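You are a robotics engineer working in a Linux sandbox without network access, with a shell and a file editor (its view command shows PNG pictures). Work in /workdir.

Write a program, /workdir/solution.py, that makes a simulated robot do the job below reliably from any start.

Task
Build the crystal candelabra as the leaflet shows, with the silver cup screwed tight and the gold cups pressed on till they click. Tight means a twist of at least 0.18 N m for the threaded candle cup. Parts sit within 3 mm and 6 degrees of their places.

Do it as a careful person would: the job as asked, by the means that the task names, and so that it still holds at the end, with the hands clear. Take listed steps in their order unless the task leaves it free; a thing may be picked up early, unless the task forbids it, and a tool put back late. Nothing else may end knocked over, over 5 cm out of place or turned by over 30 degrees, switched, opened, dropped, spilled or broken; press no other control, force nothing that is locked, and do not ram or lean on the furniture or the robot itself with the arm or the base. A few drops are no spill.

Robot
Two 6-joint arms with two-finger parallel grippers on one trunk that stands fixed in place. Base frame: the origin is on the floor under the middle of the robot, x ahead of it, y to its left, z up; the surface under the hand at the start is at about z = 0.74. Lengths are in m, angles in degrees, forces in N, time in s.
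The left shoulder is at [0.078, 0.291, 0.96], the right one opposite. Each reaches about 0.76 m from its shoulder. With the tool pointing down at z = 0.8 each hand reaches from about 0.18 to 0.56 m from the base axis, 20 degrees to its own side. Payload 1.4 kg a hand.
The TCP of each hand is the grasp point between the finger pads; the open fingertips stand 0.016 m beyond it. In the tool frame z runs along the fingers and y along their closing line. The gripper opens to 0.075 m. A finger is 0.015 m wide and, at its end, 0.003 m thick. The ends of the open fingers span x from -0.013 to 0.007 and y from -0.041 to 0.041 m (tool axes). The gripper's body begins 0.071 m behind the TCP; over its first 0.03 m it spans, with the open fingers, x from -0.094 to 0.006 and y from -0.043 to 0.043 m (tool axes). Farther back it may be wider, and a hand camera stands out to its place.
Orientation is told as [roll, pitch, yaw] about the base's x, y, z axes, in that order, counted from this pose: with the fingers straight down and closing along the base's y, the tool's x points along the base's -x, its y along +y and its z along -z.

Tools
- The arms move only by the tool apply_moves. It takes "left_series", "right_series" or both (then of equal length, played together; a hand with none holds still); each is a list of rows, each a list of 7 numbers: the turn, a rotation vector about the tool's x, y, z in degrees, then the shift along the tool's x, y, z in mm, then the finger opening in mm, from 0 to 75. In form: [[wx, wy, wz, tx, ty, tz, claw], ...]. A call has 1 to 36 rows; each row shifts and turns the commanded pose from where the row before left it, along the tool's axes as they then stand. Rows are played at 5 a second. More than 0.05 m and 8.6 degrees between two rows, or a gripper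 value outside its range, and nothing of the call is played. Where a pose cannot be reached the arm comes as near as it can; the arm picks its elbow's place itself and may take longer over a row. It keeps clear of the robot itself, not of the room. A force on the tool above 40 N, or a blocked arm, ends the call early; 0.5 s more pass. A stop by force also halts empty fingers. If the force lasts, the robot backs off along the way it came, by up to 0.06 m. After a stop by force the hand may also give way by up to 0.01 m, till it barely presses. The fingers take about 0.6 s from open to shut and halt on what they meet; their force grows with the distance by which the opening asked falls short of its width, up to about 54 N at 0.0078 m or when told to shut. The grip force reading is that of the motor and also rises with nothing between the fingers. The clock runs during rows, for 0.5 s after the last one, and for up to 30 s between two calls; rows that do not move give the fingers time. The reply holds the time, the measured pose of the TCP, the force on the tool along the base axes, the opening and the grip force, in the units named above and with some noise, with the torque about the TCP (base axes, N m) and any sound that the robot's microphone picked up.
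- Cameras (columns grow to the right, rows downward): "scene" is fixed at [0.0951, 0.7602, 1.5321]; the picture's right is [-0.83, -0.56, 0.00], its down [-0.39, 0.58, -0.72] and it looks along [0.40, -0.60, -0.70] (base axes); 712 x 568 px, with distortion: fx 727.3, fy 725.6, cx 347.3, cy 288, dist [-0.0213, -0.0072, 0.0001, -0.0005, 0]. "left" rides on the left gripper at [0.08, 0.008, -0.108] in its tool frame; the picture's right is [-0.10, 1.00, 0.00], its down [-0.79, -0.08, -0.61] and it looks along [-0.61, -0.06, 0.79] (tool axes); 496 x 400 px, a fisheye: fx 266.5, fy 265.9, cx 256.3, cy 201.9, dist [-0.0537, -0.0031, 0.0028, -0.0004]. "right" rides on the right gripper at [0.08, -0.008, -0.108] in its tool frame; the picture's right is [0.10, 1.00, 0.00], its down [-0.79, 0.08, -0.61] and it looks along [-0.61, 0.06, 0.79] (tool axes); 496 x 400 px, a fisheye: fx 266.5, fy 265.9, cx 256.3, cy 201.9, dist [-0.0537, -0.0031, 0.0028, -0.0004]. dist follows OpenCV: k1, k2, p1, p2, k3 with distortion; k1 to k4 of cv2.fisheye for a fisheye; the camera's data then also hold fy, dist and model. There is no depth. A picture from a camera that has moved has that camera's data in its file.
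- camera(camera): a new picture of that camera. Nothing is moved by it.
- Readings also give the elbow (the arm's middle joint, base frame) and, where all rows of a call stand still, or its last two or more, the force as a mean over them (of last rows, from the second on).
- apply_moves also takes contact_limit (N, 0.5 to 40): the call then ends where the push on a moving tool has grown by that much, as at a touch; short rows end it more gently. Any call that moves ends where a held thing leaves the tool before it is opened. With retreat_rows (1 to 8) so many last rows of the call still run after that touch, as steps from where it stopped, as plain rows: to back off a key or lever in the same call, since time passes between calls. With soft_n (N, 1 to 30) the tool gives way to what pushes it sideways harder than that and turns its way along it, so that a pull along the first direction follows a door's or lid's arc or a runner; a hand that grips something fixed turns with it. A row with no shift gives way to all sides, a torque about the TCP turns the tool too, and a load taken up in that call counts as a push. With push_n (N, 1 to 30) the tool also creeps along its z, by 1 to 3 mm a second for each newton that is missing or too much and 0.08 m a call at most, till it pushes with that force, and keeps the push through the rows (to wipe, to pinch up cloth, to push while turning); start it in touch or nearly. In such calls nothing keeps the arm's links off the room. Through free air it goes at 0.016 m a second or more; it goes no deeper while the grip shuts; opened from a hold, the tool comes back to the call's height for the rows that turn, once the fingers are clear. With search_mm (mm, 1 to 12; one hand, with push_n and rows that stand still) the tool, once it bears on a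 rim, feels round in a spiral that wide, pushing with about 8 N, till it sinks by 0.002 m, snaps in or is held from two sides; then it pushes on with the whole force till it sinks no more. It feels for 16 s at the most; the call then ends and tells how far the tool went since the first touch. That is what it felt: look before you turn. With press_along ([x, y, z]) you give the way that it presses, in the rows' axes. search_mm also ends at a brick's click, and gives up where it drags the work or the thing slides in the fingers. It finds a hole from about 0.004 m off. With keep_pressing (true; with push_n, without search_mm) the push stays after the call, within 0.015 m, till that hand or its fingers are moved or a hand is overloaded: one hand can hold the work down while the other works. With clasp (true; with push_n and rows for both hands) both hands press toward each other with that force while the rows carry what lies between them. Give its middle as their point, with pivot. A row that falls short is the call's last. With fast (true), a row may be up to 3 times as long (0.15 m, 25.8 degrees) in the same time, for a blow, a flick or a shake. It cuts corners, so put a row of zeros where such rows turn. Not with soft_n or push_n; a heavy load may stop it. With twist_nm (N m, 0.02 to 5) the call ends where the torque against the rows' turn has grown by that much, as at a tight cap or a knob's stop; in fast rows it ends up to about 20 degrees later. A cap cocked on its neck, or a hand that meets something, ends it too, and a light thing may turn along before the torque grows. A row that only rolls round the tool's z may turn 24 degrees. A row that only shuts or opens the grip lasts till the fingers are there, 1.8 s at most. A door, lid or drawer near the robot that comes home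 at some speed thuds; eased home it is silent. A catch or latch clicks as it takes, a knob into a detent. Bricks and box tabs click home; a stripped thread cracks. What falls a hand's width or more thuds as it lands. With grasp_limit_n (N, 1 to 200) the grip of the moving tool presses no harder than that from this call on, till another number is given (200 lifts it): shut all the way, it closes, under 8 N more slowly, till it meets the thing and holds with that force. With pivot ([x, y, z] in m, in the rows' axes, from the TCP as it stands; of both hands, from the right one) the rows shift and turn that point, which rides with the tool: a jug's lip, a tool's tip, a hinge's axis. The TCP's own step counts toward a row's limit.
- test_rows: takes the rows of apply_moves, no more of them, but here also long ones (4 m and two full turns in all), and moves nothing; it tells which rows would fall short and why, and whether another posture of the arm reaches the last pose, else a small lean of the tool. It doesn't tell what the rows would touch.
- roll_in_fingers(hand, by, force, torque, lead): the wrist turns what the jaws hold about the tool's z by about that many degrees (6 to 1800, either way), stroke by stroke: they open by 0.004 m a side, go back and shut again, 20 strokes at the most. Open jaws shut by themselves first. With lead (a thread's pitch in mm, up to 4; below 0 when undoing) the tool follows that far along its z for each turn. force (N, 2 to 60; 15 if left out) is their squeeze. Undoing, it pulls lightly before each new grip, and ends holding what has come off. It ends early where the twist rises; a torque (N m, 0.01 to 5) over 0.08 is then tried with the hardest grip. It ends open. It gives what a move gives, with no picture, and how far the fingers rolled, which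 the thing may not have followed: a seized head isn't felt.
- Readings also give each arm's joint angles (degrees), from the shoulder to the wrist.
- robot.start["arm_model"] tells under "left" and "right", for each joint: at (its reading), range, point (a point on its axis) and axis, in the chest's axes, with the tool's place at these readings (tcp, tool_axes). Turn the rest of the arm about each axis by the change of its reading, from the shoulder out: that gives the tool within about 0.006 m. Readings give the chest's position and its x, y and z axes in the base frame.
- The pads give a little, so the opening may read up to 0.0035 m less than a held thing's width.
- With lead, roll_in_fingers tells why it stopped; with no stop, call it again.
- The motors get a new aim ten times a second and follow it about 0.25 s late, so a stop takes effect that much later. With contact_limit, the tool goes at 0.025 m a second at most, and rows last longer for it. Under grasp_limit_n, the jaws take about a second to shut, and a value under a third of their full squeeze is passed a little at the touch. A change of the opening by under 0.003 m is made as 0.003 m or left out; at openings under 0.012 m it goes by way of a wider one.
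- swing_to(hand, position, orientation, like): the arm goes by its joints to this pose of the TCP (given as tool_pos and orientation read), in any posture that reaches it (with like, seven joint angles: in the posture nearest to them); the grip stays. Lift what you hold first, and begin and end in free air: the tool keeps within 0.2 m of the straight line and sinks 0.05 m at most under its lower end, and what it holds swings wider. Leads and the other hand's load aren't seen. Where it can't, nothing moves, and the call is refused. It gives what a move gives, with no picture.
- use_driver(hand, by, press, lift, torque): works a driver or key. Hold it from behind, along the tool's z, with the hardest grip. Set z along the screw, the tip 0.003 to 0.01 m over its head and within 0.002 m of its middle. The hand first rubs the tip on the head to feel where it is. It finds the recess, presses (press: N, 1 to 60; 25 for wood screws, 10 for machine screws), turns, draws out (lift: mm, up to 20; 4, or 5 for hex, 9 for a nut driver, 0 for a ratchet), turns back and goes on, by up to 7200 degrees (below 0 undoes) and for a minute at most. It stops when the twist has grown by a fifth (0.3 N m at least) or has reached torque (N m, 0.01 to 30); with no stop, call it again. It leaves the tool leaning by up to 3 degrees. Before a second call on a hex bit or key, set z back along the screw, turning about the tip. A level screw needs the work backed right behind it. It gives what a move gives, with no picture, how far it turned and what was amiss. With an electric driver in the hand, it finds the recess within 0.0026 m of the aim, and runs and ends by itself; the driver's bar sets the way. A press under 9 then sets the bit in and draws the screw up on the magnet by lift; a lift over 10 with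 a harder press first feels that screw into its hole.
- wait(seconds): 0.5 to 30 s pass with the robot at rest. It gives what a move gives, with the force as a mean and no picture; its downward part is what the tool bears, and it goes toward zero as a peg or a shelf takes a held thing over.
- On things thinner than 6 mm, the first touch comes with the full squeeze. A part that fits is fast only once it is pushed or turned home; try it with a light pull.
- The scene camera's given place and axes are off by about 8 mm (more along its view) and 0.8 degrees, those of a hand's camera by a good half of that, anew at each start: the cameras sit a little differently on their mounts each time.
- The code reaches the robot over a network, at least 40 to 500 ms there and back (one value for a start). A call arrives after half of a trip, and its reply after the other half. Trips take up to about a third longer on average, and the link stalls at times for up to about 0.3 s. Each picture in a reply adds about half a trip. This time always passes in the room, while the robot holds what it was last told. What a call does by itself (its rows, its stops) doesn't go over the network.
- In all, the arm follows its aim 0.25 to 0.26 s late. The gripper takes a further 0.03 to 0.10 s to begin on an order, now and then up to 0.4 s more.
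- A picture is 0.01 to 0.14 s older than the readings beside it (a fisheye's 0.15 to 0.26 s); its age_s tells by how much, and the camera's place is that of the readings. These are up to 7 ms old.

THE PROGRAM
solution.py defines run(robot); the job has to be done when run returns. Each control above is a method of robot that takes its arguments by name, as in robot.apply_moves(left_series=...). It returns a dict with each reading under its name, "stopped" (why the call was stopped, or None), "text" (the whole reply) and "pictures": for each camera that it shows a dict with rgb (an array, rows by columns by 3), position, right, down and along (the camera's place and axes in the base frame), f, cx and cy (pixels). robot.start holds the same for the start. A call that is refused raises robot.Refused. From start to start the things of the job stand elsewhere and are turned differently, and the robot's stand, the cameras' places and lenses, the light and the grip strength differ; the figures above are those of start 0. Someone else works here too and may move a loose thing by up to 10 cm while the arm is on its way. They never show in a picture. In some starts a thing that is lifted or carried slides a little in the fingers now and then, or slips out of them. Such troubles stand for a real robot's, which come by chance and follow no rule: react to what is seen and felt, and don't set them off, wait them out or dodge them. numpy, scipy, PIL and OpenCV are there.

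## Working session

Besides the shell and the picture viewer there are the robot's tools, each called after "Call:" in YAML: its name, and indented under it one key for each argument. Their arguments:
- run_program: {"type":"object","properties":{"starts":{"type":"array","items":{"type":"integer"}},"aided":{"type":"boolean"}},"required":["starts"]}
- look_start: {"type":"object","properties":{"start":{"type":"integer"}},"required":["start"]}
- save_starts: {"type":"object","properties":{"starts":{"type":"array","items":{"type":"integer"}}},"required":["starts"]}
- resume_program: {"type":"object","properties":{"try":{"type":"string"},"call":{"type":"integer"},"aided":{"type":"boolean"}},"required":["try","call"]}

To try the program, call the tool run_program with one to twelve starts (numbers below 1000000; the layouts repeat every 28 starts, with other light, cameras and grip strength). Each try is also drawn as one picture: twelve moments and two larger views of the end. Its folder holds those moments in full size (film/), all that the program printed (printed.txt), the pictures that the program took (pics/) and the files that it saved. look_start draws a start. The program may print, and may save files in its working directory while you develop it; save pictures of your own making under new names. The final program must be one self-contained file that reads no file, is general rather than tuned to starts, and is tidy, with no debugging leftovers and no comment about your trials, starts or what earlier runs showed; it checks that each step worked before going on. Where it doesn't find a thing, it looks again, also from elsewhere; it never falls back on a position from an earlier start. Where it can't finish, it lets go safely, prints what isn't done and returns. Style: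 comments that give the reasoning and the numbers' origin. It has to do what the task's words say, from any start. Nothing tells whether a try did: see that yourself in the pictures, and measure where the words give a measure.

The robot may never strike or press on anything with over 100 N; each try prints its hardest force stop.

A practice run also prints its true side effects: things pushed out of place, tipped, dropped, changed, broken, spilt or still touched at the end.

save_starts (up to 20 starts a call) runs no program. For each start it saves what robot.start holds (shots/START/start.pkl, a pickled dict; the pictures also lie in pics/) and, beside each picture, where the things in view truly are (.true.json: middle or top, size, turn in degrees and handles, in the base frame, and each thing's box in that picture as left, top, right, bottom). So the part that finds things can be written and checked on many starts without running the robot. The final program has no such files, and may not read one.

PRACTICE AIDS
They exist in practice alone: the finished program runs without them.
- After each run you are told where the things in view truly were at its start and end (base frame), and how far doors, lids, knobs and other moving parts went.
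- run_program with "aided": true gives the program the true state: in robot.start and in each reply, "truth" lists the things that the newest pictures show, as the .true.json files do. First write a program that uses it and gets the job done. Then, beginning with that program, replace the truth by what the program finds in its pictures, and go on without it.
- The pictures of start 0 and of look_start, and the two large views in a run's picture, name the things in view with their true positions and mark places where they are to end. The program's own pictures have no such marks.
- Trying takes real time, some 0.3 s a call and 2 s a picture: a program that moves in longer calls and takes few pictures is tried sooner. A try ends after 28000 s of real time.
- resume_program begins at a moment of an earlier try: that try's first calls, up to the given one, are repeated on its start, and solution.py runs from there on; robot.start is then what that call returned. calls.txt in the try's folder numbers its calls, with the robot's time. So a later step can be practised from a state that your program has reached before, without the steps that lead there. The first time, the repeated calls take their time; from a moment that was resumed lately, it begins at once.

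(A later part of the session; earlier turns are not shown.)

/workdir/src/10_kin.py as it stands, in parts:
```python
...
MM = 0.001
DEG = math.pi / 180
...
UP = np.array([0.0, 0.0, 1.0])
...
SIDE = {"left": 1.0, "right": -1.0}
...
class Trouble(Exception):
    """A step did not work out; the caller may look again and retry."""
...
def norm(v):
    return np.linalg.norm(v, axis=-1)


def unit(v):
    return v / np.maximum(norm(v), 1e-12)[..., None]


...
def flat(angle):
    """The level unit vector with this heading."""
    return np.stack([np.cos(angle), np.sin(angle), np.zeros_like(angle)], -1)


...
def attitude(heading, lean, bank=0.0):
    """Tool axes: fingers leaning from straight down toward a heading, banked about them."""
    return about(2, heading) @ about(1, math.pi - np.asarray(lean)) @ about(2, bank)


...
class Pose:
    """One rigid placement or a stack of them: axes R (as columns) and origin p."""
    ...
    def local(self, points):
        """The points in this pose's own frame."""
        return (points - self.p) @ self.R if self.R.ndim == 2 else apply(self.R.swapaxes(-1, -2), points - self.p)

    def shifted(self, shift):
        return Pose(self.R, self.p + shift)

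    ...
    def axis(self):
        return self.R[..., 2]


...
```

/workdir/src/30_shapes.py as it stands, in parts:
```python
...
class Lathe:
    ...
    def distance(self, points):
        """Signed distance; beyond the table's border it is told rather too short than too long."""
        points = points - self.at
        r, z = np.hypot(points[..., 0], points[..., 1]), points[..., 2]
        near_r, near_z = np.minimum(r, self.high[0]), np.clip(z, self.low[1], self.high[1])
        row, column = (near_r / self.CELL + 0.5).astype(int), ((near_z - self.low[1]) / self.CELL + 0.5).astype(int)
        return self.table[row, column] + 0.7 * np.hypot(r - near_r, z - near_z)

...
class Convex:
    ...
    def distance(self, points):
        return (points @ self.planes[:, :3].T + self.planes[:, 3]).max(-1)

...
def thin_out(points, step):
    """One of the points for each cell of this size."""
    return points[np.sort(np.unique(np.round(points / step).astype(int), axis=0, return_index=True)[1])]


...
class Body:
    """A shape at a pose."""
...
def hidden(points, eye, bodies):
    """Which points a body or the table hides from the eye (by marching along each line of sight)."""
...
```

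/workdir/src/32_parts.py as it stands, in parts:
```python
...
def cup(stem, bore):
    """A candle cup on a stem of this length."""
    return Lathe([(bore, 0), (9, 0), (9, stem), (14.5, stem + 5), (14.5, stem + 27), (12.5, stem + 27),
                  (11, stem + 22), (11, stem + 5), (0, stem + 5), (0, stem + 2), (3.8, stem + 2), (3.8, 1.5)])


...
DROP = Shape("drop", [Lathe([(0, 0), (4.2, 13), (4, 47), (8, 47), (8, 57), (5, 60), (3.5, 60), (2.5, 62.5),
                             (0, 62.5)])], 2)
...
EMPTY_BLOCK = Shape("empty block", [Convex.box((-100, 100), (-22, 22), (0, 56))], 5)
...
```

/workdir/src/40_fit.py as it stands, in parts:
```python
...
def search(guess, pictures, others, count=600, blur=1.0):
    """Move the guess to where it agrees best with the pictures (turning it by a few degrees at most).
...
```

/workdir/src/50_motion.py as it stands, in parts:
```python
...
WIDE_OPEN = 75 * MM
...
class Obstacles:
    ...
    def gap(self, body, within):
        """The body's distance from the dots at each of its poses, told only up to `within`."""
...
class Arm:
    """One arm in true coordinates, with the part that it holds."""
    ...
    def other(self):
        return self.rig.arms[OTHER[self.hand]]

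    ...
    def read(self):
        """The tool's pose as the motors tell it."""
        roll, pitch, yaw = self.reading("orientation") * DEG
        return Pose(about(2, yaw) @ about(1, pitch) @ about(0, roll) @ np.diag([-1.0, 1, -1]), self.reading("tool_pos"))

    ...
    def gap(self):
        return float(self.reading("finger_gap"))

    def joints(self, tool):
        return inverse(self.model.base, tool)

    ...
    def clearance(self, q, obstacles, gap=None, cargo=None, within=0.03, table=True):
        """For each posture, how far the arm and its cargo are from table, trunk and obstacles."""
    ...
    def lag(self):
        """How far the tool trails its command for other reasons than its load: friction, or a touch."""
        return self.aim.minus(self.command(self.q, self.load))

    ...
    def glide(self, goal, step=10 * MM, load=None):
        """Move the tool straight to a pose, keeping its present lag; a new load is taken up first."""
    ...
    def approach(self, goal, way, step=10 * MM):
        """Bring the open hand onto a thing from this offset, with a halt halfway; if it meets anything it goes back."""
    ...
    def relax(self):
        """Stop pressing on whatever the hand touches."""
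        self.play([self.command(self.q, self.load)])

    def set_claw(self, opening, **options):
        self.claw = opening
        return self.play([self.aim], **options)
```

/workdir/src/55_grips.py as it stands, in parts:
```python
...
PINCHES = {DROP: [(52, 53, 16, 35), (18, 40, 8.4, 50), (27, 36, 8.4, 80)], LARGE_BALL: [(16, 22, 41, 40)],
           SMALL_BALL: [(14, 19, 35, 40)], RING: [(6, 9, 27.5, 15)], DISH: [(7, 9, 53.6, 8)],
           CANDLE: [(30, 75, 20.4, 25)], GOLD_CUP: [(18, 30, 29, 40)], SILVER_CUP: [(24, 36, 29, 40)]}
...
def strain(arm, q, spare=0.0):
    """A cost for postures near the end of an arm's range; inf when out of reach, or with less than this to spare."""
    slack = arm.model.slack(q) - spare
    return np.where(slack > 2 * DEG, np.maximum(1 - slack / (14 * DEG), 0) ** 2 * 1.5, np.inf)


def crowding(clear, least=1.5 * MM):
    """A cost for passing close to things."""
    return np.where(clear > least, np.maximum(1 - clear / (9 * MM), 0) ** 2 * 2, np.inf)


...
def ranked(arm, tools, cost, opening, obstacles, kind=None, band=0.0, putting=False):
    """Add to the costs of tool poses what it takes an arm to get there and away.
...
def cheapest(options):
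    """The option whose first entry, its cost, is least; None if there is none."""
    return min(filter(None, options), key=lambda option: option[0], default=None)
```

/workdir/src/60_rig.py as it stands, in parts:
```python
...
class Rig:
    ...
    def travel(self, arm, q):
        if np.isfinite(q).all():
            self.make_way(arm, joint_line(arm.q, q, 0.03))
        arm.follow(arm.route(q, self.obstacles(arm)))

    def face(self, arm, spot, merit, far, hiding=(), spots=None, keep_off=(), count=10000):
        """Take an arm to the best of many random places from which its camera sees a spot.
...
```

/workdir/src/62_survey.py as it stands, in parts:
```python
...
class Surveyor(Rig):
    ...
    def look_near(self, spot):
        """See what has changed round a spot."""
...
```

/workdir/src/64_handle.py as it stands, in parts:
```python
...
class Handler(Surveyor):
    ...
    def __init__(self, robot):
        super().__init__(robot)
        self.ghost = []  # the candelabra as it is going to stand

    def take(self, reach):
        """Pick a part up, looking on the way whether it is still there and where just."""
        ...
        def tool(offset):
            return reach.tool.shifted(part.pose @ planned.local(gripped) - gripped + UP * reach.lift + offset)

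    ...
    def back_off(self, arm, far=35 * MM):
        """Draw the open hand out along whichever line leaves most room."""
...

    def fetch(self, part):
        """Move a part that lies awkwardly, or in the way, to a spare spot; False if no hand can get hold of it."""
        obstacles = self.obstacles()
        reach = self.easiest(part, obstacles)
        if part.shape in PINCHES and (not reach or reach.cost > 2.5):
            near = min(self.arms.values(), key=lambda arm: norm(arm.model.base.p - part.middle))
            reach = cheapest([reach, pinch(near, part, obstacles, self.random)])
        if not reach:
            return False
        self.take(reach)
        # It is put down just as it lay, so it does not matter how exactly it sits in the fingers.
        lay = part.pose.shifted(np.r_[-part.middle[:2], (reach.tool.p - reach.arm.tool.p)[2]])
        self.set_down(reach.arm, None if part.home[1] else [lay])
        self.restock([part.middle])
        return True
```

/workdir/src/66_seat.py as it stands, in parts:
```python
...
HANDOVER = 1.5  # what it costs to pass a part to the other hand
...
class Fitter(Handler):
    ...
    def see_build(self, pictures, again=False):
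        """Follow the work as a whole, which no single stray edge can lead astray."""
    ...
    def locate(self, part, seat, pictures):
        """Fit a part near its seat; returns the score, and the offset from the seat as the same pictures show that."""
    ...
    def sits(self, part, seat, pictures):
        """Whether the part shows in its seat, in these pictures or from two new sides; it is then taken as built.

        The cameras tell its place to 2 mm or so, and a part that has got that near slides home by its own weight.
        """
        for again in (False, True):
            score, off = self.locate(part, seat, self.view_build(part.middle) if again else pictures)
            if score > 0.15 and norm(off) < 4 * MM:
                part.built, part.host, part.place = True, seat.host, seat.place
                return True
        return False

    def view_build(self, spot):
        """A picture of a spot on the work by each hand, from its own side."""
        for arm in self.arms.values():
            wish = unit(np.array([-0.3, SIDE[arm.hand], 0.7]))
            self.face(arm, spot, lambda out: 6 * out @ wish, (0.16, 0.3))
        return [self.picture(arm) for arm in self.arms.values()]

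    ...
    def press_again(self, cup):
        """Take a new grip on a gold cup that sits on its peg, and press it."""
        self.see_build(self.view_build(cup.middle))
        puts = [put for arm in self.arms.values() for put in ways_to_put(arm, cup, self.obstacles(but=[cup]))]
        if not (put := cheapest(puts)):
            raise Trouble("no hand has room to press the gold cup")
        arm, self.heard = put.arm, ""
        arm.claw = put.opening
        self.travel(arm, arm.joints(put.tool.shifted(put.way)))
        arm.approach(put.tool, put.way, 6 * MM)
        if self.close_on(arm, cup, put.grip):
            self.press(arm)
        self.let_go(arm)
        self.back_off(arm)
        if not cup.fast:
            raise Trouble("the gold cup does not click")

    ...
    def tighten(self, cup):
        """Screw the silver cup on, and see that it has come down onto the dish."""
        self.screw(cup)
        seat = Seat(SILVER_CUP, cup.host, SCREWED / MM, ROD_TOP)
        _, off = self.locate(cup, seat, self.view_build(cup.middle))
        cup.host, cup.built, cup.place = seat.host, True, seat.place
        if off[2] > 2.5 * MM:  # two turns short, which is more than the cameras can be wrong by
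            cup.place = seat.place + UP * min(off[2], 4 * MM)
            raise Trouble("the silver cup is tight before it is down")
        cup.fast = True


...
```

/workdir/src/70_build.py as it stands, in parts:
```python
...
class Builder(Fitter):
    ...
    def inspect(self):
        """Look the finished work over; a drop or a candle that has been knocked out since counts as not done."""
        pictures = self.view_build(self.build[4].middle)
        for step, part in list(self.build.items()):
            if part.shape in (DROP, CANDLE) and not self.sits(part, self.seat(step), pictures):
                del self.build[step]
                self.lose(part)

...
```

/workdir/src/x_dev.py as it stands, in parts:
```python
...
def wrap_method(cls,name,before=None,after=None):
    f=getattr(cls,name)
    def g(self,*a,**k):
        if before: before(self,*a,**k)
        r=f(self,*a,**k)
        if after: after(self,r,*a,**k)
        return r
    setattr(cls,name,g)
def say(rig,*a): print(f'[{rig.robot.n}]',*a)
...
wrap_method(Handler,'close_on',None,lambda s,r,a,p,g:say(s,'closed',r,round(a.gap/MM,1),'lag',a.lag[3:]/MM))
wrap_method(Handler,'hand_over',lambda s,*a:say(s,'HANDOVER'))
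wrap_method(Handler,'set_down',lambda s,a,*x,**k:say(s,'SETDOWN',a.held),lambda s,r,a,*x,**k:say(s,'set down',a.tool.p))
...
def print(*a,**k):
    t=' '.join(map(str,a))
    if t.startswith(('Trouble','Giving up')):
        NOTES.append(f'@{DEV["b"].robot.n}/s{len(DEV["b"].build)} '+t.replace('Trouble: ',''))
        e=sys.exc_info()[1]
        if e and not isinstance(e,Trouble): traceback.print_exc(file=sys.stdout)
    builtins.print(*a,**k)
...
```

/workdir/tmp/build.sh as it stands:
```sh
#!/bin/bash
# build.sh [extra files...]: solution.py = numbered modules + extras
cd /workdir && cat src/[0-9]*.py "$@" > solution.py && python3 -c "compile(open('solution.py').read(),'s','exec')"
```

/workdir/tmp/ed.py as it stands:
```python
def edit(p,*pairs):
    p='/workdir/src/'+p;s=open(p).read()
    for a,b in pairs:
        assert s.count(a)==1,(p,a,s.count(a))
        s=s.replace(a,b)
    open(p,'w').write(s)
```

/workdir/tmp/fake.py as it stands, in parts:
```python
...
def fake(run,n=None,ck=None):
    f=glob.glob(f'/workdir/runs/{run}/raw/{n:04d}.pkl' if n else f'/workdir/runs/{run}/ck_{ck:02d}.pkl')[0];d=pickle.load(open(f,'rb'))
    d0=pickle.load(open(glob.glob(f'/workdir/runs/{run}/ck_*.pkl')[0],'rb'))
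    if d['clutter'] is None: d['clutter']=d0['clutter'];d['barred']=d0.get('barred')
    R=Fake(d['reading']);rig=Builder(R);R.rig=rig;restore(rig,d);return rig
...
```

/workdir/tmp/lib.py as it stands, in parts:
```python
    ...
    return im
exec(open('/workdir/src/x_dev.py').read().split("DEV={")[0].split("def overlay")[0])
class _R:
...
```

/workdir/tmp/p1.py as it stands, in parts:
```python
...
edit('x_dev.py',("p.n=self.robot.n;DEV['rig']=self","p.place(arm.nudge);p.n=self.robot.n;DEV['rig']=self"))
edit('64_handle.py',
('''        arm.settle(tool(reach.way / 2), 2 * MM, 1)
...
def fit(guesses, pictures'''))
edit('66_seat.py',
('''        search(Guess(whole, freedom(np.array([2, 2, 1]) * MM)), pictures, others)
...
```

```bash
cd /workdir; rm src/x_exp.py; : > tmp/CK
python3 - <<'E'
import glob,re
for f in sorted(glob.glob('/workdir/runs/04[4-9]*/printed.txt')+glob.glob('/workdir/runs/05[0-3]*/printed.txt')):
    L=open(f).read().split('\n')
    for i,l in enumerate(L):
        if 'TAKE' in l and ('pitch None' in l or ('drop' in l and float(re.search(r'cost ([\d.]+)',l)[1])>2.6)):
            nxt=[m for m in L[i+1:i+25] if re.search('closed|Trouble|TAKE|SETDOWN|HANDOVER',m)][:2]
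            print(f.split('/')[3],l[6:110].strip(),'=>',' | '.join(re.sub(r'^\[\d+\] |lag.*','',m)[:48] for m in nxt))
E
```

```text
045_start11 TAKE drop at [0.64 0.41] left cost 1.4 pitch None z52 spot [ 1.95 11.02] lean 16 lift 3.2 => closed True 14.8  | SETDOWN drop
045_start12 TAKE drop at [0.66 0.4 ] left cost 2.7 pitch None z33 spot [ 1.44 11.93] lean 18 lift 3.4 => Trouble: the drop does not lie quite as was thou | TAKE drop at [0.67 0.4 ] left cost 2.6 pitch Non
045_start12 TAKE drop at [0.67 0.4 ] left cost 2.6 pitch None z52 spot [ 3.01 11.35] lean 19 lift 3.9 => closed True 14.4  | SETDOWN drop
045_start12 TAKE drop at [0.72 0.41] left cost 2.1 pitch None z52 spot [ 3.5  12.66] lean 51 lift 4.9 => closed False 0.0  | Trouble: the fingers shut to 0.0 mm on the drop.
045_start12 TAKE drop at [0.75 0.41] left cost 3.2 pitch None z53 spot [ 3.34 13.22] lean 49 lift 2.8 => closed False 0.0  | Trouble: the fingers shut to 0.0 mm on the drop.
045_start12 TAKE drop at [0.76 0.42] left cost 2.8 pitch None z53 spot [ 4.11 13.06] lean 53 lift 2.5 => closed False 0.0  | Trouble: the fingers shut to 0.0 mm on the drop.
045_start12 TAKE drop at [0.78 0.41] left cost 5.4 pitch None z33 spot [ 4.83 13.8 ] lean 55 lift 6.1 => closed True 7.0  | SETDOWN drop
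046_start19 TAKE drop at [0.5  0.46] left cost 2.8 pitch 78 z52 spot [1.  9.5] lean 7 lift 0.0 => closed True 14.8  | TAKE drop at [0.32 0.3 ] left cost 1.5 pitch -10
046_start19 TAKE drop at [0.53 0.16] left cost 5.1 pitch None z35 spot [ 2.35 13.36] lean 28 lift 13.5 => closed False 0.0  | Trouble: the fingers shut to 0.0 mm on the drop.
046_start19 TAKE drop at [0.52 0.15] left cost 6.6 pitch None z36 spot [ 5. 14.] lean 42 lift 8.8 => closed False 0.0  | Trouble: the fingers shut to 0.0 mm on the drop.
046_start19 TAKE drop at [0.52 0.15] left cost 10.3 pitch None z32 spot [ 4.68 13.95] lean 38 lift 15.6 => closed False 0.0  | Trouble: the fingers shut to 0.0 mm on the drop.
046_start19 TAKE drop at [0.51 0.14] left cost 4.7 pitch None z53 spot [ 3.4  12.64] lean 18 lift 4.5 => closed True 16.8  | SETDOWN drop
046_start19 TAKE drop at [0.53 0.43] left cost 3.2 pitch 78 z52 spot [1.  9.5] lean 7 lift 0.0 => closed True 14.6  | TAKE small ball at [0.41 0.41] left cost 0.2 pit
046_start20 TAKE drop at [0.44 0.18] left cost 3.2 pitch 84 z52 spot [ 3. 13.] lean 10 lift 0.0 => closed True 14.9  | TAKE drop at [0.49 0.22] left cost 1.6 pitch -84
046_start21 TAKE drop at [0.71 0.34] left cost 1.3 pitch None z52 spot [ 1.97 11.29] lean 49 lift 0.0 => closed True 14.7  | SETDOWN drop
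046_start22 TAKE drop at [0.68 0.2 ] left cost 2.8 pitch None z33 spot [ 2.36 12.41] lean 37 lift 2.1 => closed True 7.0  | SETDOWN drop
046_start22 TAKE drop at [0.66 0.3 ] left cost 3.3 pitch None z34 spot [ 3.71 12.76] lean 41 lift 9.6 => closed False 0.0  | Trouble: the fingers shut to 0.0 mm on the drop.
046_start22 TAKE drop at [0.64 0.32] left cost 4.5 pitch None z27 spot [ 4.38 13.37] lean 35 lift 11.5 => closed False 0.0  | Trouble: the fingers shut to 0.0 mm on the drop.
046_start22 TAKE drop at [0.65 0.31] left cost 3.7 pitch None z33 spot [ 3.7  12.05] lean 25 lift 1.8 => closed True 7.2  | SETDOWN drop
047_start23 TAKE drop at [0.68 0.27] left cost 1.9 pitch None z52 spot [ 2.47 11.87] lean 46 lift 2.0 => closed True 14.7  | SETDOWN drop
047_start23 TAKE drop at [0.67 0.33] left cost 1.8 pitch None z27 spot [ 4.01 12.91] lean 30 lift 2.8 => closed True 7.3  | SETDOWN drop
047_start23 TAKE gold cup at [ 0.62 -0.15] right cost 2.2 pitch None z29 spot [-0.41  9.04] lean 31 lift 3.7 => closed True 27.3  | SETDOWN gold cup
047_start24 TAKE drop at [0.65 0.1 ] left cost 2.8 pitch None z33 spot [ 3.89 12.77] lean 34 lift 5.0 => closed True 7.3  | SETDOWN drop
047_start25 TAKE drop at [0.74 0.23] left cost 3.3 pitch None z30 spot [ 4.46 13.06] lean 53 lift 5.7 => closed True 7.8  | SETDOWN drop
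047_start25 TAKE drop at [0.56 0.32] left cost 2.0 pitch None z52 spot [ 1.37 10.67] lean 12 lift 2.2 => closed True 17.1  | SETDOWN drop
047_start26 TAKE drop at [0.61 0.32] left cost 3.1 pitch None z30 spot [ 3.52 12.56] lean 23 lift 6.6 => closed False 0.0  | Trouble: the fingers shut to 0.0 mm on the drop.
047_start26 TAKE drop at [0.59 0.31] left cost 5.1 pitch None z27 spot [ 3.83 12.82] lean 17 lift 6.3 => closed False 0.0  | Trouble: the fingers shut to 0.0 mm on the drop.
047_start26 TAKE drop at [0.59 0.3 ] left cost 3.7 pitch -66 z27 spot [ 3. 13.] lean 18 lift 0.0 => closed True 7.6  | HANDOVER
047_start27 TAKE drop at [0.47 0.5 ] left cost 3.1 pitch 84 z52 spot [1.  9.5] lean 1 lift 0.0 => closed True 14.7  | TAKE small ball at [0.46 0.2 ] left cost 0.2 pit
048_start28 TAKE drop at [0.46 0.04] right cost 3.7 pitch 84 z52 spot [ 3. 13.] lean 10 lift 0.0 => closed True 14.7  | TAKE drop at [0.64 0.45] left cost 1.4 pitch Non
048_start28 TAKE drop at [0.64 0.45] left cost 1.4 pitch None z30 spot [ 2.78 12.61] lean 40 lift 1.5 => closed True 7.5  | SETDOWN drop
048_start28 TAKE drop at [0.74 0.45] left cost 2.1 pitch None z52 spot [ 2.18 11.39] lean 51 lift 1.9 => closed True 17.1  | SETDOWN drop
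048_start29 TAKE drop at [0.64 0.07] left cost 3.1 pitch -54 z52 spot [ 3.  11.5] lean 31 lift 0.0 => closed True 14.7  | TAKE drop at [0.56 0.15] left cost 1.3 pitch 102
048_start29 TAKE drop at [0.7  0.47] left cost 1.2 pitch None z33 spot [ 3.44 12.24] lean 50 lift 1.1 => closed True 7.5  | SETDOWN drop
048_start29 TAKE drop at [0.62 0.47] left cost 1.1 pitch None z31 spot [ 3.15 12.13] lean 45 lift 0.6 => closed True 7.5  | SETDOWN drop
050_start30 TAKE drop at [0.69 0.48] left cost 3.3 pitch None z32 spot [ 3.47 11.6 ] lean 50 lift 2.3 => closed True 17.1  | SETDOWN drop
050_start31 TAKE drop at [0.61 0.43] left cost 2.1 pitch None z21 spot [ 4.27 13.27] lean 23 lift 0.9 => closed True 7.8  | SETDOWN drop
050_start31 TAKE drop at [0.51 0.44] left cost 3.3 pitch None z31 spot [ 3.47 12.78] lean 23 lift 3.4 => closed True 7.4  | SETDOWN drop
050_start32 TAKE drop at [0.62 0.26] left cost 1.5 pitch None z27 spot [ 0.19 11.98] lean 13 lift 2.7 => closed True 7.6  | SETDOWN drop
050_start33 TAKE drop at [0.45 0.23] left cost 2.9 pitch 84 z52 spot [ 3. 13.] lean 10 lift 0.0 => closed True 14.7  | TAKE drop at [0.49 0.32] left cost 3.0 pitch 72 
050_start33 TAKE drop at [0.49 0.32] left cost 3.0 pitch 72 z52 spot [ 3. 13.] lean 16 lift 0.0 => closed True 15.0  | TAKE drop at [0.61 0.29] left cost 3.1 pitch -54
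050_start33 TAKE drop at [0.61 0.29] left cost 3.1 pitch -54 z27 spot [ 3. 13.] lean 30 lift 0.0 => closed True 7.7  | HANDOVER
050_start34 TAKE drop at [0.54 0.35] left cost 4.0 pitch None z37 spot [ 4.19 13.06] lean 39 lift 7.0 => closed True 7.6  | SETDOWN drop
050_start35 TAKE drop at [0.59 0.2 ] left cost 3.3 pitch -48 z52 spot [ 3.  11.5] lean 37 lift 0.0 => closed True 14.9  | TAKE small ball at [0.64 0.35] left cost 0.3 pit
050_start36 TAKE drop at [0.59 0.11] left cost 3.5 pitch -54 z52 spot [ 3.  11.5] lean 31 lift 0.0 => closed True 15.0  | TAKE drop at [0.58 0.2 ] left cost 1.7 pitch Non
050_start36 TAKE drop at [0.58 0.2 ] left cost 1.7 pitch None z52 spot [ 1.49 10.95] lean 25 lift 1.6 => closed True 16.8  | SETDOWN drop
050_start37 TAKE large ball at [0.78 0.16] left cost 10.7 pitch None z21 spot [ 3.73 13.9 ] lean 62 lift 0.0 => closed True 38.4  | SETDOWN large ball
050_start37 TAKE drop at [ 0.65 -0.1 ] right cost 1.3 pitch None z29 spot [ 3.41 12.26] lean 49 lift 1.5 => closed True 7.7  | SETDOWN drop
050_start37 TAKE drop at [0.55 0.21] left cost 2.7 pitch None z53 spot [ 2.65 11.6 ] lean 50 lift 1.9 => closed True 15.1  | SETDOWN drop
051_start39 TAKE drop at [0.64 0.41] left cost 1.6 pitch None z30 spot [-0.02 12.  ] lean 16 lift 2.9 => closed True 7.7  | SETDOWN drop
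051_start40 TAKE drop at [0.66 0.4 ] left cost 3.0 pitch None z36 spot [ 2.8  11.77] lean 34 lift 2.5 => closed True 16.5  | SETDOWN drop
051_start40 TAKE drop at [0.72 0.4 ] left cost 2.8 pitch None z36 spot [ 4.24 13.29] lean 51 lift 4.6 => closed False 0.0  | Trouble: the fingers shut to 0.0 mm on the drop.
051_start40 TAKE drop at [0.74 0.41] left cost 4.3 pitch None z33 spot [ 4.13 13.15] lean 53 lift 7.6 => closed False 0.0  | Trouble: the fingers shut to 0.0 mm on the drop.
051_start40 TAKE drop at [0.74 0.41] left cost 3.0 pitch None z52 spot [ 3.5  12.34] lean 51 lift 4.0 => closed True 15.0  | SETDOWN drop
051_start40 TAKE gold cup at [ 0.63 -0.12] right cost 1.2 pitch None z25 spot [-0.53  5.54] lean 37 lift 0.6 => closed True 28.3  | SETDOWN gold cup
051_start43 TAKE drop at [0.7  0.29] left cost 3.2 pitch None z32 spot [ 4.16 13.52] lean 33 lift 4.3 => closed True 7.3  | SETDOWN drop
051_start44 TAKE drop at [ 0.63 -0.06] right cost 1.1 pitch None z31 spot [ 2.83 12.2 ] lean 38 lift 1.1 => closed True 7.4  | SETDOWN drop
051_start65 TAKE large ball at [0.78 0.16] left cost 5.1 pitch None z21 spot [ 2.44 11.47] lean 62 lift 3.3 => closed True 39.9  | SETDOWN large ball
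051_start65 TAKE drop at [ 0.65 -0.1 ] right cost 1.4 pitch None z30 spot [ 3.65 12.66] lean 50 lift 1.1 => closed True 7.5  | SETDOWN drop
051_start65 TAKE drop at [0.55 0.2 ] left cost 3.0 pitch None z53 spot [ 2.92 12.04] lean 40 lift 2.2 => closed True 14.7  | SETDOWN drop
053_start47 TAKE drop at [0.53 0.16] left cost 6.0 pitch None z40 spot [ 4.17 13.14] lean 37 lift 10.1 => closed False 0.0  | Trouble: the fingers shut to 0.0 mm on the drop.
053_start47 TAKE drop at [0.52 0.15] left cost 6.5 pitch None z40 spot [ 4.37 13.37] lean 36 lift 10.0 => closed False 1.0  | Trouble: the fingers shut to 1.0 mm on the drop.
053_start68 TAKE drop at [0.72 0.4 ] left cost 2.6 pitch None z34 spot [ 3.93 12.95] lean 51 lift 5.0 => closed True 7.4  | SETDOWN drop
053_start68 TAKE drop at [0.66 0.4 ] left cost 2.9 pitch None z30 spot [ 0.89 12.12] lean 19 lift 3.7 => Trouble: the drop is no longer where it was. | TAKE drop at [0.66 0.4 ] left cost 3.3 pitch Non
053_start68 TAKE drop at [0.66 0.4 ] left cost 3.3 pitch None z31 spot [ 0.31 12.29] lean 19 lift 2.8 => closed True 7.4  | SETDOWN drop
053_start68 TAKE gold cup at [ 0.63 -0.12] right cost 1.2 pitch None z20 spot [-0.38  5.64] lean 38 lift 1.3 => closed True 28.5  | SETDOWN gold cup
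```

```bash
cd /workdir; python3 - <<'E'
import glob,re
R=[]
for f in sorted(glob.glob('/workdir/runs/04[4-9]*/printed.txt')+glob.glob('/workdir/runs/05[0-3]*/printed.txt')):
    L=open(f).read().split('\n')
    for i,l in enumerate(L):
        if 'TAKE drop' in l and 'pitch None' in l:
            nxt=[m for m in L[i+1:i+25] if re.search('closed|Trouble|TAKE',m)][0]
            if 'closed' in nxt: R.append(('True' in nxt,f.split('/')[3]+' '+re.sub('TAKE drop at|pitch None|left|right','',l)+' '+nxt))
for ok,r in sorted(R): print(r)
E
sed -n 50,80p src/32_parts.py
```

```text
045_start12 [459]  [0.72 0.41]  cost 2.1  z52 spot [ 3.5  12.66] lean 51 lift 4.9 [476] closed False 0.0 lag [-0.16  1.14 -2.5 ]
045_start12 [489]  [0.75 0.41]  cost 3.2  z53 spot [ 3.34 13.22] lean 49 lift 2.8 [503] closed False 0.0 lag [-0.02  0.13 -2.22]
045_start12 [516]  [0.76 0.42]  cost 2.8  z53 spot [ 4.11 13.06] lean 53 lift 2.5 [528] closed False 0.0 lag [-0.86 -0.88 -2.09]
046_start19 [439]  [0.53 0.16]  cost 5.1  z35 spot [ 2.35 13.36] lean 28 lift 13.5 [459] closed False 0.0 lag [-7.74  4.46 -6.5 ]
046_start19 [472]  [0.52 0.15]  cost 6.6  z36 spot [ 5. 14.] lean 42 lift 8.8 [489] closed False 0.0 lag [-2.03  1.47 -4.47]
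046_start19 [502]  [0.52 0.15]  cost 10.3  z32 spot [ 4.68 13.95] lean 38 lift 15.6 [523] closed False 0.0 lag [-3.3   2.89 -1.12]
046_start22 [504]  [0.66 0.3 ]  cost 3.3  z34 spot [ 3.71 12.76] lean 41 lift 9.6 [524] closed False 0.0 lag [-0.73  1.35 -0.49]
046_start22 [537]  [0.64 0.32]  cost 4.5  z27 spot [ 4.38 13.37] lean 35 lift 11.5 [557] closed False 0.0 lag [-4.01  0.36 -5.3 ]
047_start26 [418]  [0.61 0.32]  cost 3.1  z30 spot [ 3.52 12.56] lean 23 lift 6.6 [434] closed False 0.0 lag [-1.32  1.99 -0.82]
047_start26 [447]  [0.59 0.31]  cost 5.1  z27 spot [ 3.83 12.82] lean 17 lift 6.3 [460] closed False 0.0 lag [0. 0. 0.]
051_start40 [456]  [0.72 0.4 ]  cost 2.8  z36 spot [ 4.24 13.29] lean 51 lift 4.6 [473] closed False 0.0 lag [-2.81 -0.97 -4.17]
051_start40 [487]  [0.74 0.41]  cost 4.3  z33 spot [ 4.13 13.15] lean 53 lift 7.6 [503] closed False 0.0 lag [-4.59 -1.23 -8.32]
053_start47 [462]  [0.53 0.16]  cost 6.0  z40 spot [ 4.17 13.14] lean 37 lift 10.1 [480] closed False 0.0 lag [-2.88  2.55 -5.3 ]
053_start47 [493]  [0.52 0.15]  cost 6.5  z40 spot [ 4.37 13.37] lean 36 lift 10.0 [509] closed False 1.0 lag [-0.56  1.59 -3.25]
045_start11 [462]  [0.64 0.41]  cost 1.4  z52 spot [ 1.95 11.02] lean 16 lift 3.2 [478] closed True 14.8 lag [-0.74  0.06 -1.48]
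045_start12 [398]  [0.67 0.4 ]  cost 2.6  z52 spot [ 3.01 11.35] lean 19 lift 3.9 [413] closed True 14.4 lag [-0.02 -0.41 -1.64]
045_start12 [541]  [0.78 0.41]  cost 5.4  z33 spot [ 4.83 13.8 ] lean 55 lift 6.1 [558] closed True 7.0 lag [-3.24 -1.6  -6.26]
046_start19 [536]  [0.51 0.14]  cost 4.7  z53 spot [ 3.4  12.64] lean 18 lift 4.5 [550] closed True 16.8 lag [-2.39  1.96 -1.87]
046_start21 [444]  [0.71 0.34]  cost 1.3  z52 spot [ 1.97 11.29] lean 49 lift 0.0 [454] closed True 14.7 lag [-0.67 -0.71 -2.28]
046_start22 [442]  [0.68 0.2 ]  cost 2.8  z33 spot [ 2.36 12.41] lean 37 lift 2.1 [456] closed True 7.0 lag [-1.11 -0.72 -1.68]
046_start22 [570]  [0.65 0.31]  cost 3.7  z33 spot [ 3.7  12.05] lean 25 lift 1.8 [581] closed True 7.2 lag [-1.21  0.24 -2.16]
047_start23 [410]  [0.68 0.27]  cost 1.9  z52 spot [ 2.47 11.87] lean 46 lift 2.0 [424] closed True 14.7 lag [ 1.48 -1.27  1.19]
047_start23 [472]  [0.67 0.33]  cost 1.8  z27 spot [ 4.01 12.91] lean 30 lift 2.8 [483] closed True 7.3 lag [ 0.3  -1.14 -0.36]
047_start24 [472]  [0.65 0.1 ]  cost 2.8  z33 spot [ 3.89 12.77] lean 34 lift 5.0 [488] closed True 7.3 lag [-3.51 -0.15 -5.03]
047_start25 [389]  [0.74 0.23]  cost 3.3  z30 spot [ 4.46 13.06] lean 53 lift 5.7 [404] closed True 7.8 lag [-3.67 -0.04 -2.95]
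047_start25 [451]  [0.56 0.32]  cost 2.0  z52 spot [ 1.37 10.67] lean 12 lift 2.2 [463] closed True 17.1 lag [-0.2  -0.23 -0.79]
048_start28 [380]  [0.64 0.45]  cost 1.4  z30 spot [ 2.78 12.61] lean 40 lift 1.5 [393] closed True 7.5 lag [-1.98 -1.06  0.53]
048_start28 [439]  [0.74 0.45]  cost 2.1  z52 spot [ 2.18 11.39] lean 51 lift 1.9 [451] closed True 17.1 lag [-1.25 -0.45 -0.39]
048_start29 [380]  [0.7  0.47]  cost 1.2  z33 spot [ 3.44 12.24] lean 50 lift 1.1 [390] closed True 7.5 lag [-2.69  0.27 -2.03]
048_start29 [436]  [0.62 0.47]  cost 1.1  z31 spot [ 3.15 12.13] lean 45 lift 0.6 [449] closed True 7.5 lag [ 2.75  1.16 -0.22]
050_start30 [429]  [0.69 0.48]  cost 3.3  z32 spot [ 3.47 11.6 ] lean 50 lift 2.3 [443] closed True 17.1 lag [-3.69  2.   -2.73]
050_start31 [412]  [0.61 0.43]  cost 2.1  z21 spot [ 4.27 13.27] lean 23 lift 0.9 [422] closed True 7.8 lag [-0.29  0.3  -0.58]
050_start31 [468]  [0.51 0.44]  cost 3.3  z31 spot [ 3.47 12.78] lean 23 lift 3.4 [480] closed True 7.4 lag [-1.85 -0.26 -1.26]
050_start32 [497]  [0.62 0.26]  cost 1.5  z27 spot [ 0.19 11.98] lean 13 lift 2.7 [510] closed True 7.6 lag [-0.27 -1.31 -0.79]
050_start34 [403]  [0.54 0.35]  cost 4.0  z37 spot [ 4.19 13.06] lean 39 lift 7.0 [420] closed True 7.6 lag [-0.29 -0.52 -1.99]
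050_start36 [445]  [0.58 0.2 ]  cost 1.7  z52 spot [ 1.49 10.95] lean 25 lift 1.6 [460] closed True 16.8 lag [ 0.06  0.85 -1.07]
050_start37 [362]  [ 0.65 -0.1 ]  cost 1.3  z29 spot [ 3.41 12.26] lean 49 lift 1.5 [373] closed True 7.7 lag [-2.64 -0.87 -2.14]
050_start37 [421]  [0.55 0.21]  cost 2.7  z53 spot [ 2.65 11.6 ] lean 50 lift 1.9 [432] closed True 15.1 lag [-0.63  1.11 -2.64]
051_start39 [444]  [0.64 0.41]  cost 1.6  z30 spot [-0.02 12.  ] lean 16 lift 2.9 [456] closed True 7.7 lag [ 0.66  0.03 -2.82]
051_start40 [392]  [0.66 0.4 ]  cost 3.0  z36 spot [ 2.8  11.77] lean 34 lift 2.5 [406] closed True 16.5 lag [-1.06 -0.58 -0.01]
051_start40 [516]  [0.74 0.41]  cost 3.0  z52 spot [ 3.5  12.34] lean 51 lift 4.0 [531] closed True 15.0 lag [-0.18  0.58 -3.42]
051_start43 [478]  [0.7  0.29]  cost 3.2  z32 spot [ 4.16 13.52] lean 33 lift 4.3 [491] closed True 7.3 lag [-1.38 -0.43 -1.32]
051_start44 [381]  [ 0.63 -0.06]  cost 1.1  z31 spot [ 2.83 12.2 ] lean 38 lift 1.1 [392] closed True 7.4 lag [-1.3  -0.65 -1.62]
051_start65 [359]  [ 0.65 -0.1 ]  cost 1.4  z30 spot [ 3.65 12.66] lean 50 lift 1.1 [371] closed True 7.5 lag [-0.56 -0.51 -2.  ]
051_start65 [415]  [0.55 0.2 ]  cost 3.0  z53 spot [ 2.92 12.04] lean 40 lift 2.2 [427] closed True 14.7 lag [ 0.12  0.69 -1.63]
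053_start68 [403]  [0.72 0.4 ]  cost 2.6  z34 spot [ 3.93 12.95] lean 51 lift 5.0 [420] closed True 7.4 lag [-3.    0.66 -4.8 ]
053_start68 [482]  [0.66 0.4 ]  cost 3.3  z31 spot [ 0.31 12.29] lean 19 lift 2.8 [494] closed True 7.4 lag [-3.08 -1.89 -3.81]
# The gripper in the tool frame (mm), carved from pictures that each hand took of the other. A finger
# is given with its pad at y = 0, as rows of height, back edge, front edge and thickness.
FINGER_ROWS = (((16, -2, 7, 3), (0, -17.5, 7.3, 6.5)), ((0, -17.5, 7.3, 6.5), (-40, -64, 8, 23), (-55, -90, 8, 29)),
               ((-55, -90, 8, 29), (-70, -90, 8, 29)))
FINGERS = [Shape("finger", [Convex([(x, s * y, z) for z, back, front, thick in rows for x in (back, front)
                                    for y in (0, thick)]) for rows in FINGER_ROWS], 5) for s in (1, -1)]
PALM = Shape("palm", [Convex.box((-95, 7), (-44, 44), (-88, -69)), Convex.box((-95, -35), (-44, 44), (-69, -56)),
                      Lathe([(0, -205), (31, -205), (31, -84), (0, -84)], (-44, 0, 0))], 8)
CAMERA = {hand: Shape("camera", [Convex.box((74, 101), np.array([-13, 13]) + 8 * side, (-134, -107)),
                                 Convex.box((-15, 76), np.array([-5, 5]) + 8 * side, (-126, -114))], 6)
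          for hand, side in SIDE.items()}


def gripper(hand, tool, gap):
    """The bodies of a hand at a tool pose, fingers first."""
    half = tool.R[..., 1] * np.asarray(gap)[..., None] / 2
    fingers = [Body(shape, tool.shifted(side * half)) for shape, side in zip(FINGERS, (1, -1))]
    return fingers + [Body(PALM, tool), Body(CAMERA[hand], tool)]


# Hulls of the upper arm, the forearm and the wrist with its motor, each in its link's axes (mm); they are some
# 5 mm larger than the links show in the other hand's pictures.
LINK_SHAPES = {1: Shape("upper arm", [Convex.box((-40, 40), (-48, 48), (-40, 304))], 15),
               2: Shape("forearm", [Convex([(x + a, y, z + b) for x, z in ((0, 0), (50, 60), (245, 60))
                                            for a in (-36, 36) for b in (-36, 36) for y in (-40, 40)])], 12),
               3: Shape("wrist", [Convex([(x, y, z) for x, z in ((-34, -34), (-34, 36), (28, 98), (108, 98), (108, -34))
                                          for y in (-36, 36)])], 10)}
```

```bash
cd /workdir; cp -r src old/src_ctx15; cd tmp; cat > p3.py <<'E'
from ed import edit
edit('64_handle.py',
("""        self.ghost = []  # the candelabra as it is going to stand
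""","""        self.ghost = []  # the candelabra as it is going to stand
        self.leeway = 42 * MM  # how far the empty block may yet be drawn: it has to end within 50 mm of its place
"""),
("""    def fetch(self, part):
""",'''    def draw_block(self, block, shift):
        """Grip the empty block across its top and slide it; False if no hand can.

        It slides under some 3 N, for which the soft wrist gives about 10 mm of the shift.
        """
        obstacles, options = self.obstacles(), []
        heading, lean, bank, along = self.random.uniform([-180, 0, -180, -35], [180, 45, 180, 35], (100000, 4)).T
        tools = Pose(attitude(heading * DEG, lean * DEG, bank * DEG), block.pose @ (along[:, None] * [MM, 0, 0]))
        tools = tools.shifted(UP * 52 * MM)[np.abs(tools.R[:, :, 1] @ block.pose.R[:, 0]) < math.sin(4 * DEG)]
        # Near its middle it does not turn, and the pads hold it on a slope of 30 degrees or so.
        cost = (block.pose.local(tools.p)[:, 0] / (30 * MM)) ** 2 + (tools.R[:, 2, 1] / math.sin(20 * DEG)) ** 2
        for arm in self.arms.values():
            ends = arm.joints(tools.shifted(shift))
            total = cost + strain(arm, ends)
            live = np.isfinite(total)
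            total[live] += crowding(arm.clearance(ends[live], self.obstacles(but=[block]), WIDE_OPEN, within=9 * MM))
            options += [(*found, arm) for found in ranked(arm, tools, total, np.full(len(cost), WIDE_OPEN), obstacles)]
        if not options:
            return False
        _, k, way, arm = cheapest(options)
        arm.claw, self.attempt = WIDE_OPEN, (arm, arm.joints(tools[k]))
        self.travel(arm, arm.joints(tools[k].shifted(way)))
        arm.approach(tools[k], way)
        arm.set_claw(0, grasp_limit_n=20)
        if not 38 * MM < arm.gap < 58 * MM:  # it is 44 mm wide, and more on a slope
            raise Trouble(f"the fingers shut to {arm.gap / MM:.1f} mm on the {block}")
        before, self.leeway = arm.tool, self.leeway - norm(shift)
        arm.glide(before.shifted(shift), 4 * MM)
        arm.relax()
        block.pose = block.pose.shifted((arm.tool.p - before.p) * [1, 1, 0])
        arm.set_claw(WIDE_OPEN)
        self.back_off(arm)
        self.look_near(block.middle)
        return True

    def uncover(self, part):
        """Make room for a hand over a part that lies close behind the empty block; True if anything was moved."""
        for block in [other for other in self.parts if other.shape is EMPTY_BLOCK]:
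            forth = -block.pose.R[:, 1] * np.sign(block.pose.R[0, 1])
            if (block.middle - part.middle) @ forth < 0 or block.distance(part.dots()).min() > 60 * MM:
                return False
            for far in np.arange(self.leeway, 22 * MM, -5 * MM):
                end = Body(EMPTY_BLOCK, block.pose.shifted(forth * far)[None])
                if self.obstacles(but=[block], more=self.ghost[:1]).gap(end, 9 * MM)[0] > 4 * MM:
                    return self.draw_block(block, forth * far)
                before = [other for other in self.others(part) if other.shape in PINCHES and not other.built
                          and Body(EMPTY_BLOCK, end.pose[0]).distance(other.dots()).min() < 5 * MM]
                if far < 33 * MM and any(self.fetch(other) for other in before):
                    return True
        return False

    def fetch(self, part):
'''),
("""        if not reach:
            return False
        self.take(reach)
""","""        # From this cost on, a pinch behind the block often misses.
        if (not reach or reach.cost > 2.8) and self.uncover(part):
            return part in self.lost or self.fetch(part)
        if not reach:
            return False
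        self.take(reach)
"""))
edit('66_seat.py',
('''    def view_build(self, spot):
        """A picture of a spot on the work by each hand, from its own side."""
        for arm in self.arms.values():
            wish = unit(np.array([-0.3, SIDE[arm.hand], 0.7]))
            self.face(arm, spot, lambda out: 6 * out @ wish, (0.16, 0.3))
''','''    def view_build(self, part):
        """A picture of a part of the work by each hand, from its own side but where little hides the part."""
        dots, others = thin_out(part.dots(), 6 * MM), self.others(part)
        sides = unit(flat(np.arange(0, 360, 15) * DEG)[:, None] + UP * np.array([[0.1], [0.4], [0.8], [1.5]]))
        sides = sides.reshape(-1, 3)
        shown = np.array([1.01 - hidden(dots, part.middle + 0.25 * side, others).mean() for side in sides])
        shown /= shown.max()
        for arm in self.arms.values():
            wish = unit(np.array([-0.3, SIDE[arm.hand], 0.7]))
            self.face(arm, part.middle, lambda out: 6 * out @ wish + 9 * shown[(out @ sides.T).argmax(1)], (0.16, 0.3))
'''),
("self.view_build(part.middle) if again","self.view_build(part) if again"),
("self.see_build(self.view_build(cup.middle))","self.see_build(self.view_build(cup))"),
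("self.locate(cup, seat, self.view_build(cup.middle))","self.locate(cup, seat, self.view_build(cup))"))
edit('70_build.py',("self.view_build(self.build[4].middle)","self.view_build(self.build[4])"))
edit('x_dev.py',("wrap_method(Handler,'hand_over'","wrap_method(Handler,'draw_block',lambda s,b,sh:say(s,'DRAWBLOCK',b.pose.p/MM,sh/MM),lambda s,r,b,sh:say(s,'drawn',r,b.pose.p/MM,b.pose.R[:,0]))\nwrap_method(Handler,'hand_over'"))
E
python3 p3.py; cd ..; tmp/build.sh src/x_dev.py; grep -n "def thin_out" -A6 src/*.py; grep -n "class Body" -A22 src/30_shapes.py
cat > tmp/t15.py <<'E'
from fake import *
import lib
for run in ['053_start47','046_start22','047_start26','053_start68','050_start34','051_start43','050_start31']:
    rig=fake(run,ck=8);d,=[p for p in rig.parts if p.shape is DROP and not p.built];b,=[p for p in rig.parts if p.shape is EMPTY_BLOCK]
    rig.robot.next_gap=0.045
    rig.look_near=lambda s:None
    rig.fetch=lambda p:print('   fetch',p,p.middle)
    ap=Arm.approach
    def ap2(s,goal,way,step=0.01): print('   grip',s.hand,b.pose.local(goal.p)/MM,'lean',np.arccos(-goal.axis[2])/DEG,'slope',np.arcsin(goal.R[2,1])/DEG,way);ap(s,goal,way,step)
    Arm.approach=ap2
    p=b.pose.p.copy();t=time.time()
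    print(run,d.middle,'gap',b.distance(d.dots()).min()/MM);print('  ',rig.uncover(d),(b.pose.p-p)/MM,round(time.time()-t,1))
    Arm.approach=ap
E
export OMP_NUM_THREADS=1 OPENBLAS_NUM_THREADS=1; cd tmp; timeout 550 python3 t15.py
```

```text
src/30_shapes.py:116:def thin_out(points, step):
src/30_shapes.py-117-    """One of the points for each cell of this size."""
src/30_shapes.py-118-    return points[np.sort(np.unique(np.round(points / step).astype(int), axis=0, return_index=True)[1])]
src/30_shapes.py-119-
src/30_shapes.py-120-
src/30_shapes.py-121-class Shape:
src/30_shapes.py-122-    """A union of solids, with dots on its surface about `step` mm apart."""
148:class Body:
149-    """A shape at a pose."""
150-
151-    def __init__(self, shape, pose):
152-        self.shape, self.pose = shape, pose
153-
154-    @property
155-    def middle(self):
156-        return self.pose @ self.shape.middle
157-
158-    def dots(self):
159-        return self.pose @ self.shape.dots
160-
161-    def distance(self, points):
162-        return self.shape.distance(self.pose.local(points))
163-
164-
165-def hidden(points, eye, bodies):
166-    """Which points a body or the table hides from the eye (by marching along each line of sight)."""
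167-    way, far = unit(eye - points), norm(eye - points)
168-    blocked = points[:, 2] < TABLE - 2 * MM
169-    for body in bodies:
170-        along = ((body.middle - points) * way).sum(1)
053_start47 [0.53 0.16 0.75] gap 6.450442678185969
   grip left [ 0.81 -0.   52.  ] lean 6.208093143358124 slope -3.75851219289728 [0.   0.   0.04]
   True [-41.99   2.11   0.  ] 1.0
046_start22 [0.66 0.3  0.75] gap 44.77312067060015
   grip left [ 1.1  0.  52. ] lean 7.734303940061704 slope 6.764104660691989 [-0.    0.    0.04]
   True [-42.04  -0.03   0.  ] 0.3
047_start26 [0.61 0.32 0.75] gap 17.148393650952524
   grip left [-0.07  0.   52.  ] lean 6.02140127511908 slope 2.17092390775958 [-0.   -0.    0.04]
   True [-42.03  -0.03   0.  ] 0.3
053_start68 [0.66 0.4  0.75] gap 51.68804686053278
   grip left [ 1.57  0.   52.  ] lean 20.59904275962787 slope -2.952296028114198 [-0.   -0.01  0.04]
   True [-42.05  -0.13   0.  ] 0.2
050_start34 [0.54 0.35 0.75] gap 7.1517666375613755
   grip left [-0.86  0.   52.  ] lean 8.867568630046238 slope -0.044087382229147626 [0.   0.   0.04]
   True [-42.04  -0.27   0.  ] 0.5
051_start43 [0.7  0.29 0.75] gap 68.86864070863571
   False [0. 0. 0.] 0.0
050_start31 [0.51 0.44 0.75] gap 3.586998813100914
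   False [0. 0. 0.] 0.0
```

```bash
cd /workdir/tmp; python3 - <<'E'
p='/workdir/src/64_handle.py';s=open(p).read()
a=s.index("    def uncover(self, part):");b=s.index("    def fetch(self, part):")
s=s[:a]+'''    def uncover(self, part):
        """Make room for a hand over a part that lies close behind the empty block; True if anything was moved."""
        met = []
        for block in [other for other in self.parts if other.shape is EMPTY_BLOCK]:
            forth = -block.pose.R[:, 1] * np.sign(block.pose.R[0, 1])
            if (block.middle - part.middle) @ forth > 22 * MM and block.distance(part.dots()).min() < 60 * MM:
                for far in np.arange(self.leeway, 22 * MM, -5 * MM):
                    end = Body(EMPTY_BLOCK, block.pose.shifted(forth * far))
                    met = [body for body in self.others(block) + self.ghost[:1] if end.distance(body.dots()).min() < 0]
                    if not met and end.distance(self.clutter).min(initial=1) > 0:
                        return self.draw_block(block, forth * far)
        return any(self.fetch(other) for other in met if other.shape in PINCHES)

'''+s[b:]
open(p,'w').write(s)
E
export OMP_NUM_THREADS=1 OPENBLAS_NUM_THREADS=1; timeout 550 python3 t15.py | grep -v grip; cd ..; awk 'length>120{print FILENAME": "FNR}' src/[0-9]*.py; echo /workdir/runs/053_start47/ck_08.pkl > tmp/CK; tmp/build.sh src/x_dev.py; grep -n "def distance" -A8 src/30_shapes.py | head -50
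```

```text
053_start47 [0.53 0.16 0.75] gap 6.450442678185969
   True [-41.99   2.11   0.  ] 1.0
046_start22 [0.66 0.3  0.75] gap 44.77312067060015
   True [-42.04  -0.03   0.  ] 0.3
047_start26 [0.61 0.32 0.75] gap 17.148393650952524
   True [-42.03  -0.03   0.  ] 0.3
053_start68 [0.66 0.4  0.75] gap 51.68804686053278
   True [-42.05  -0.13   0.  ] 0.2
050_start34 [0.54 0.35 0.75] gap 7.1517666375613755
   True [-42.04  -0.27   0.  ] 0.5
051_start43 [0.7  0.29 0.75] gap 68.86864070863571
   False [0. 0. 0.] 0.0
050_start31 [0.51 0.44 0.75] gap 3.586998813100914
   False [0. 0. 0.] 0.0
66:    def distance(self, points):
67-        """Signed distance; beyond the table's border it is told rather too short than too long."""
68-        points = points - self.at
69-        r, z = np.hypot(points[..., 0], points[..., 1]), points[..., 2]
70-        near_r, near_z = np.minimum(r, self.high[0]), np.clip(z, self.low[1], self.high[1])
71-        row, column = (near_r / self.CELL + 0.5).astype(int), ((near_z - self.low[1]) / self.CELL + 0.5).astype(int)
72-        return self.table[row, column] + 0.7 * np.hypot(r - near_r, z - near_z)
73-
74-    def dots(self, step):
--
105:    def distance(self, points):
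106-        return (points @ self.planes[:, :3].T + self.planes[:, 3]).max(-1)
107-
108-    def dots(self, step):
109-        dots = [self.corners]
110-        for a, b, c in self.corners[self.faces]:
111-            u, v = np.meshgrid(*[np.linspace(0, 1, int(norm(side) / step * 2) + 2) for side in (b - a, c - a)])
112-            dots.append(a + u[u + v <= 1, None] * (b - a) + v[u + v <= 1, None] * (c - a))
113-        return np.concatenate(dots)
--
134:    def distance(self, points):
135-        return np.minimum.reduce([solid.distance(points) for solid in self.solids])
136-
137-    def edges(self, eye):
138-        """Outlines and sharp creases that face the eye: points, tangents, outward normals, weights."""
139-        points, tangents, one, two, length = self.creases
140-        front = ((eye - points) * one).sum(1) > 0, ((eye - points) * two).sum(1) > 0
141-        outline = front[0] != front[1]
142-        # A crease between two lit faces shows from some 40 degrees on, and less clearly than an outline.
--
161:    def distance(self, points):
162-        return self.shape.distance(self.pose.local(points))
163-
164-
165-def hidden(points, eye, bodies):
166-    """Which points a body or the table hides from the eye (by marching along each line of sight)."""
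167-    way, far = unit(eye - points), norm(eye - points)
168-    blocked = points[:, 2] < TABLE - 2 * MM
169-    for body in bodies:
```

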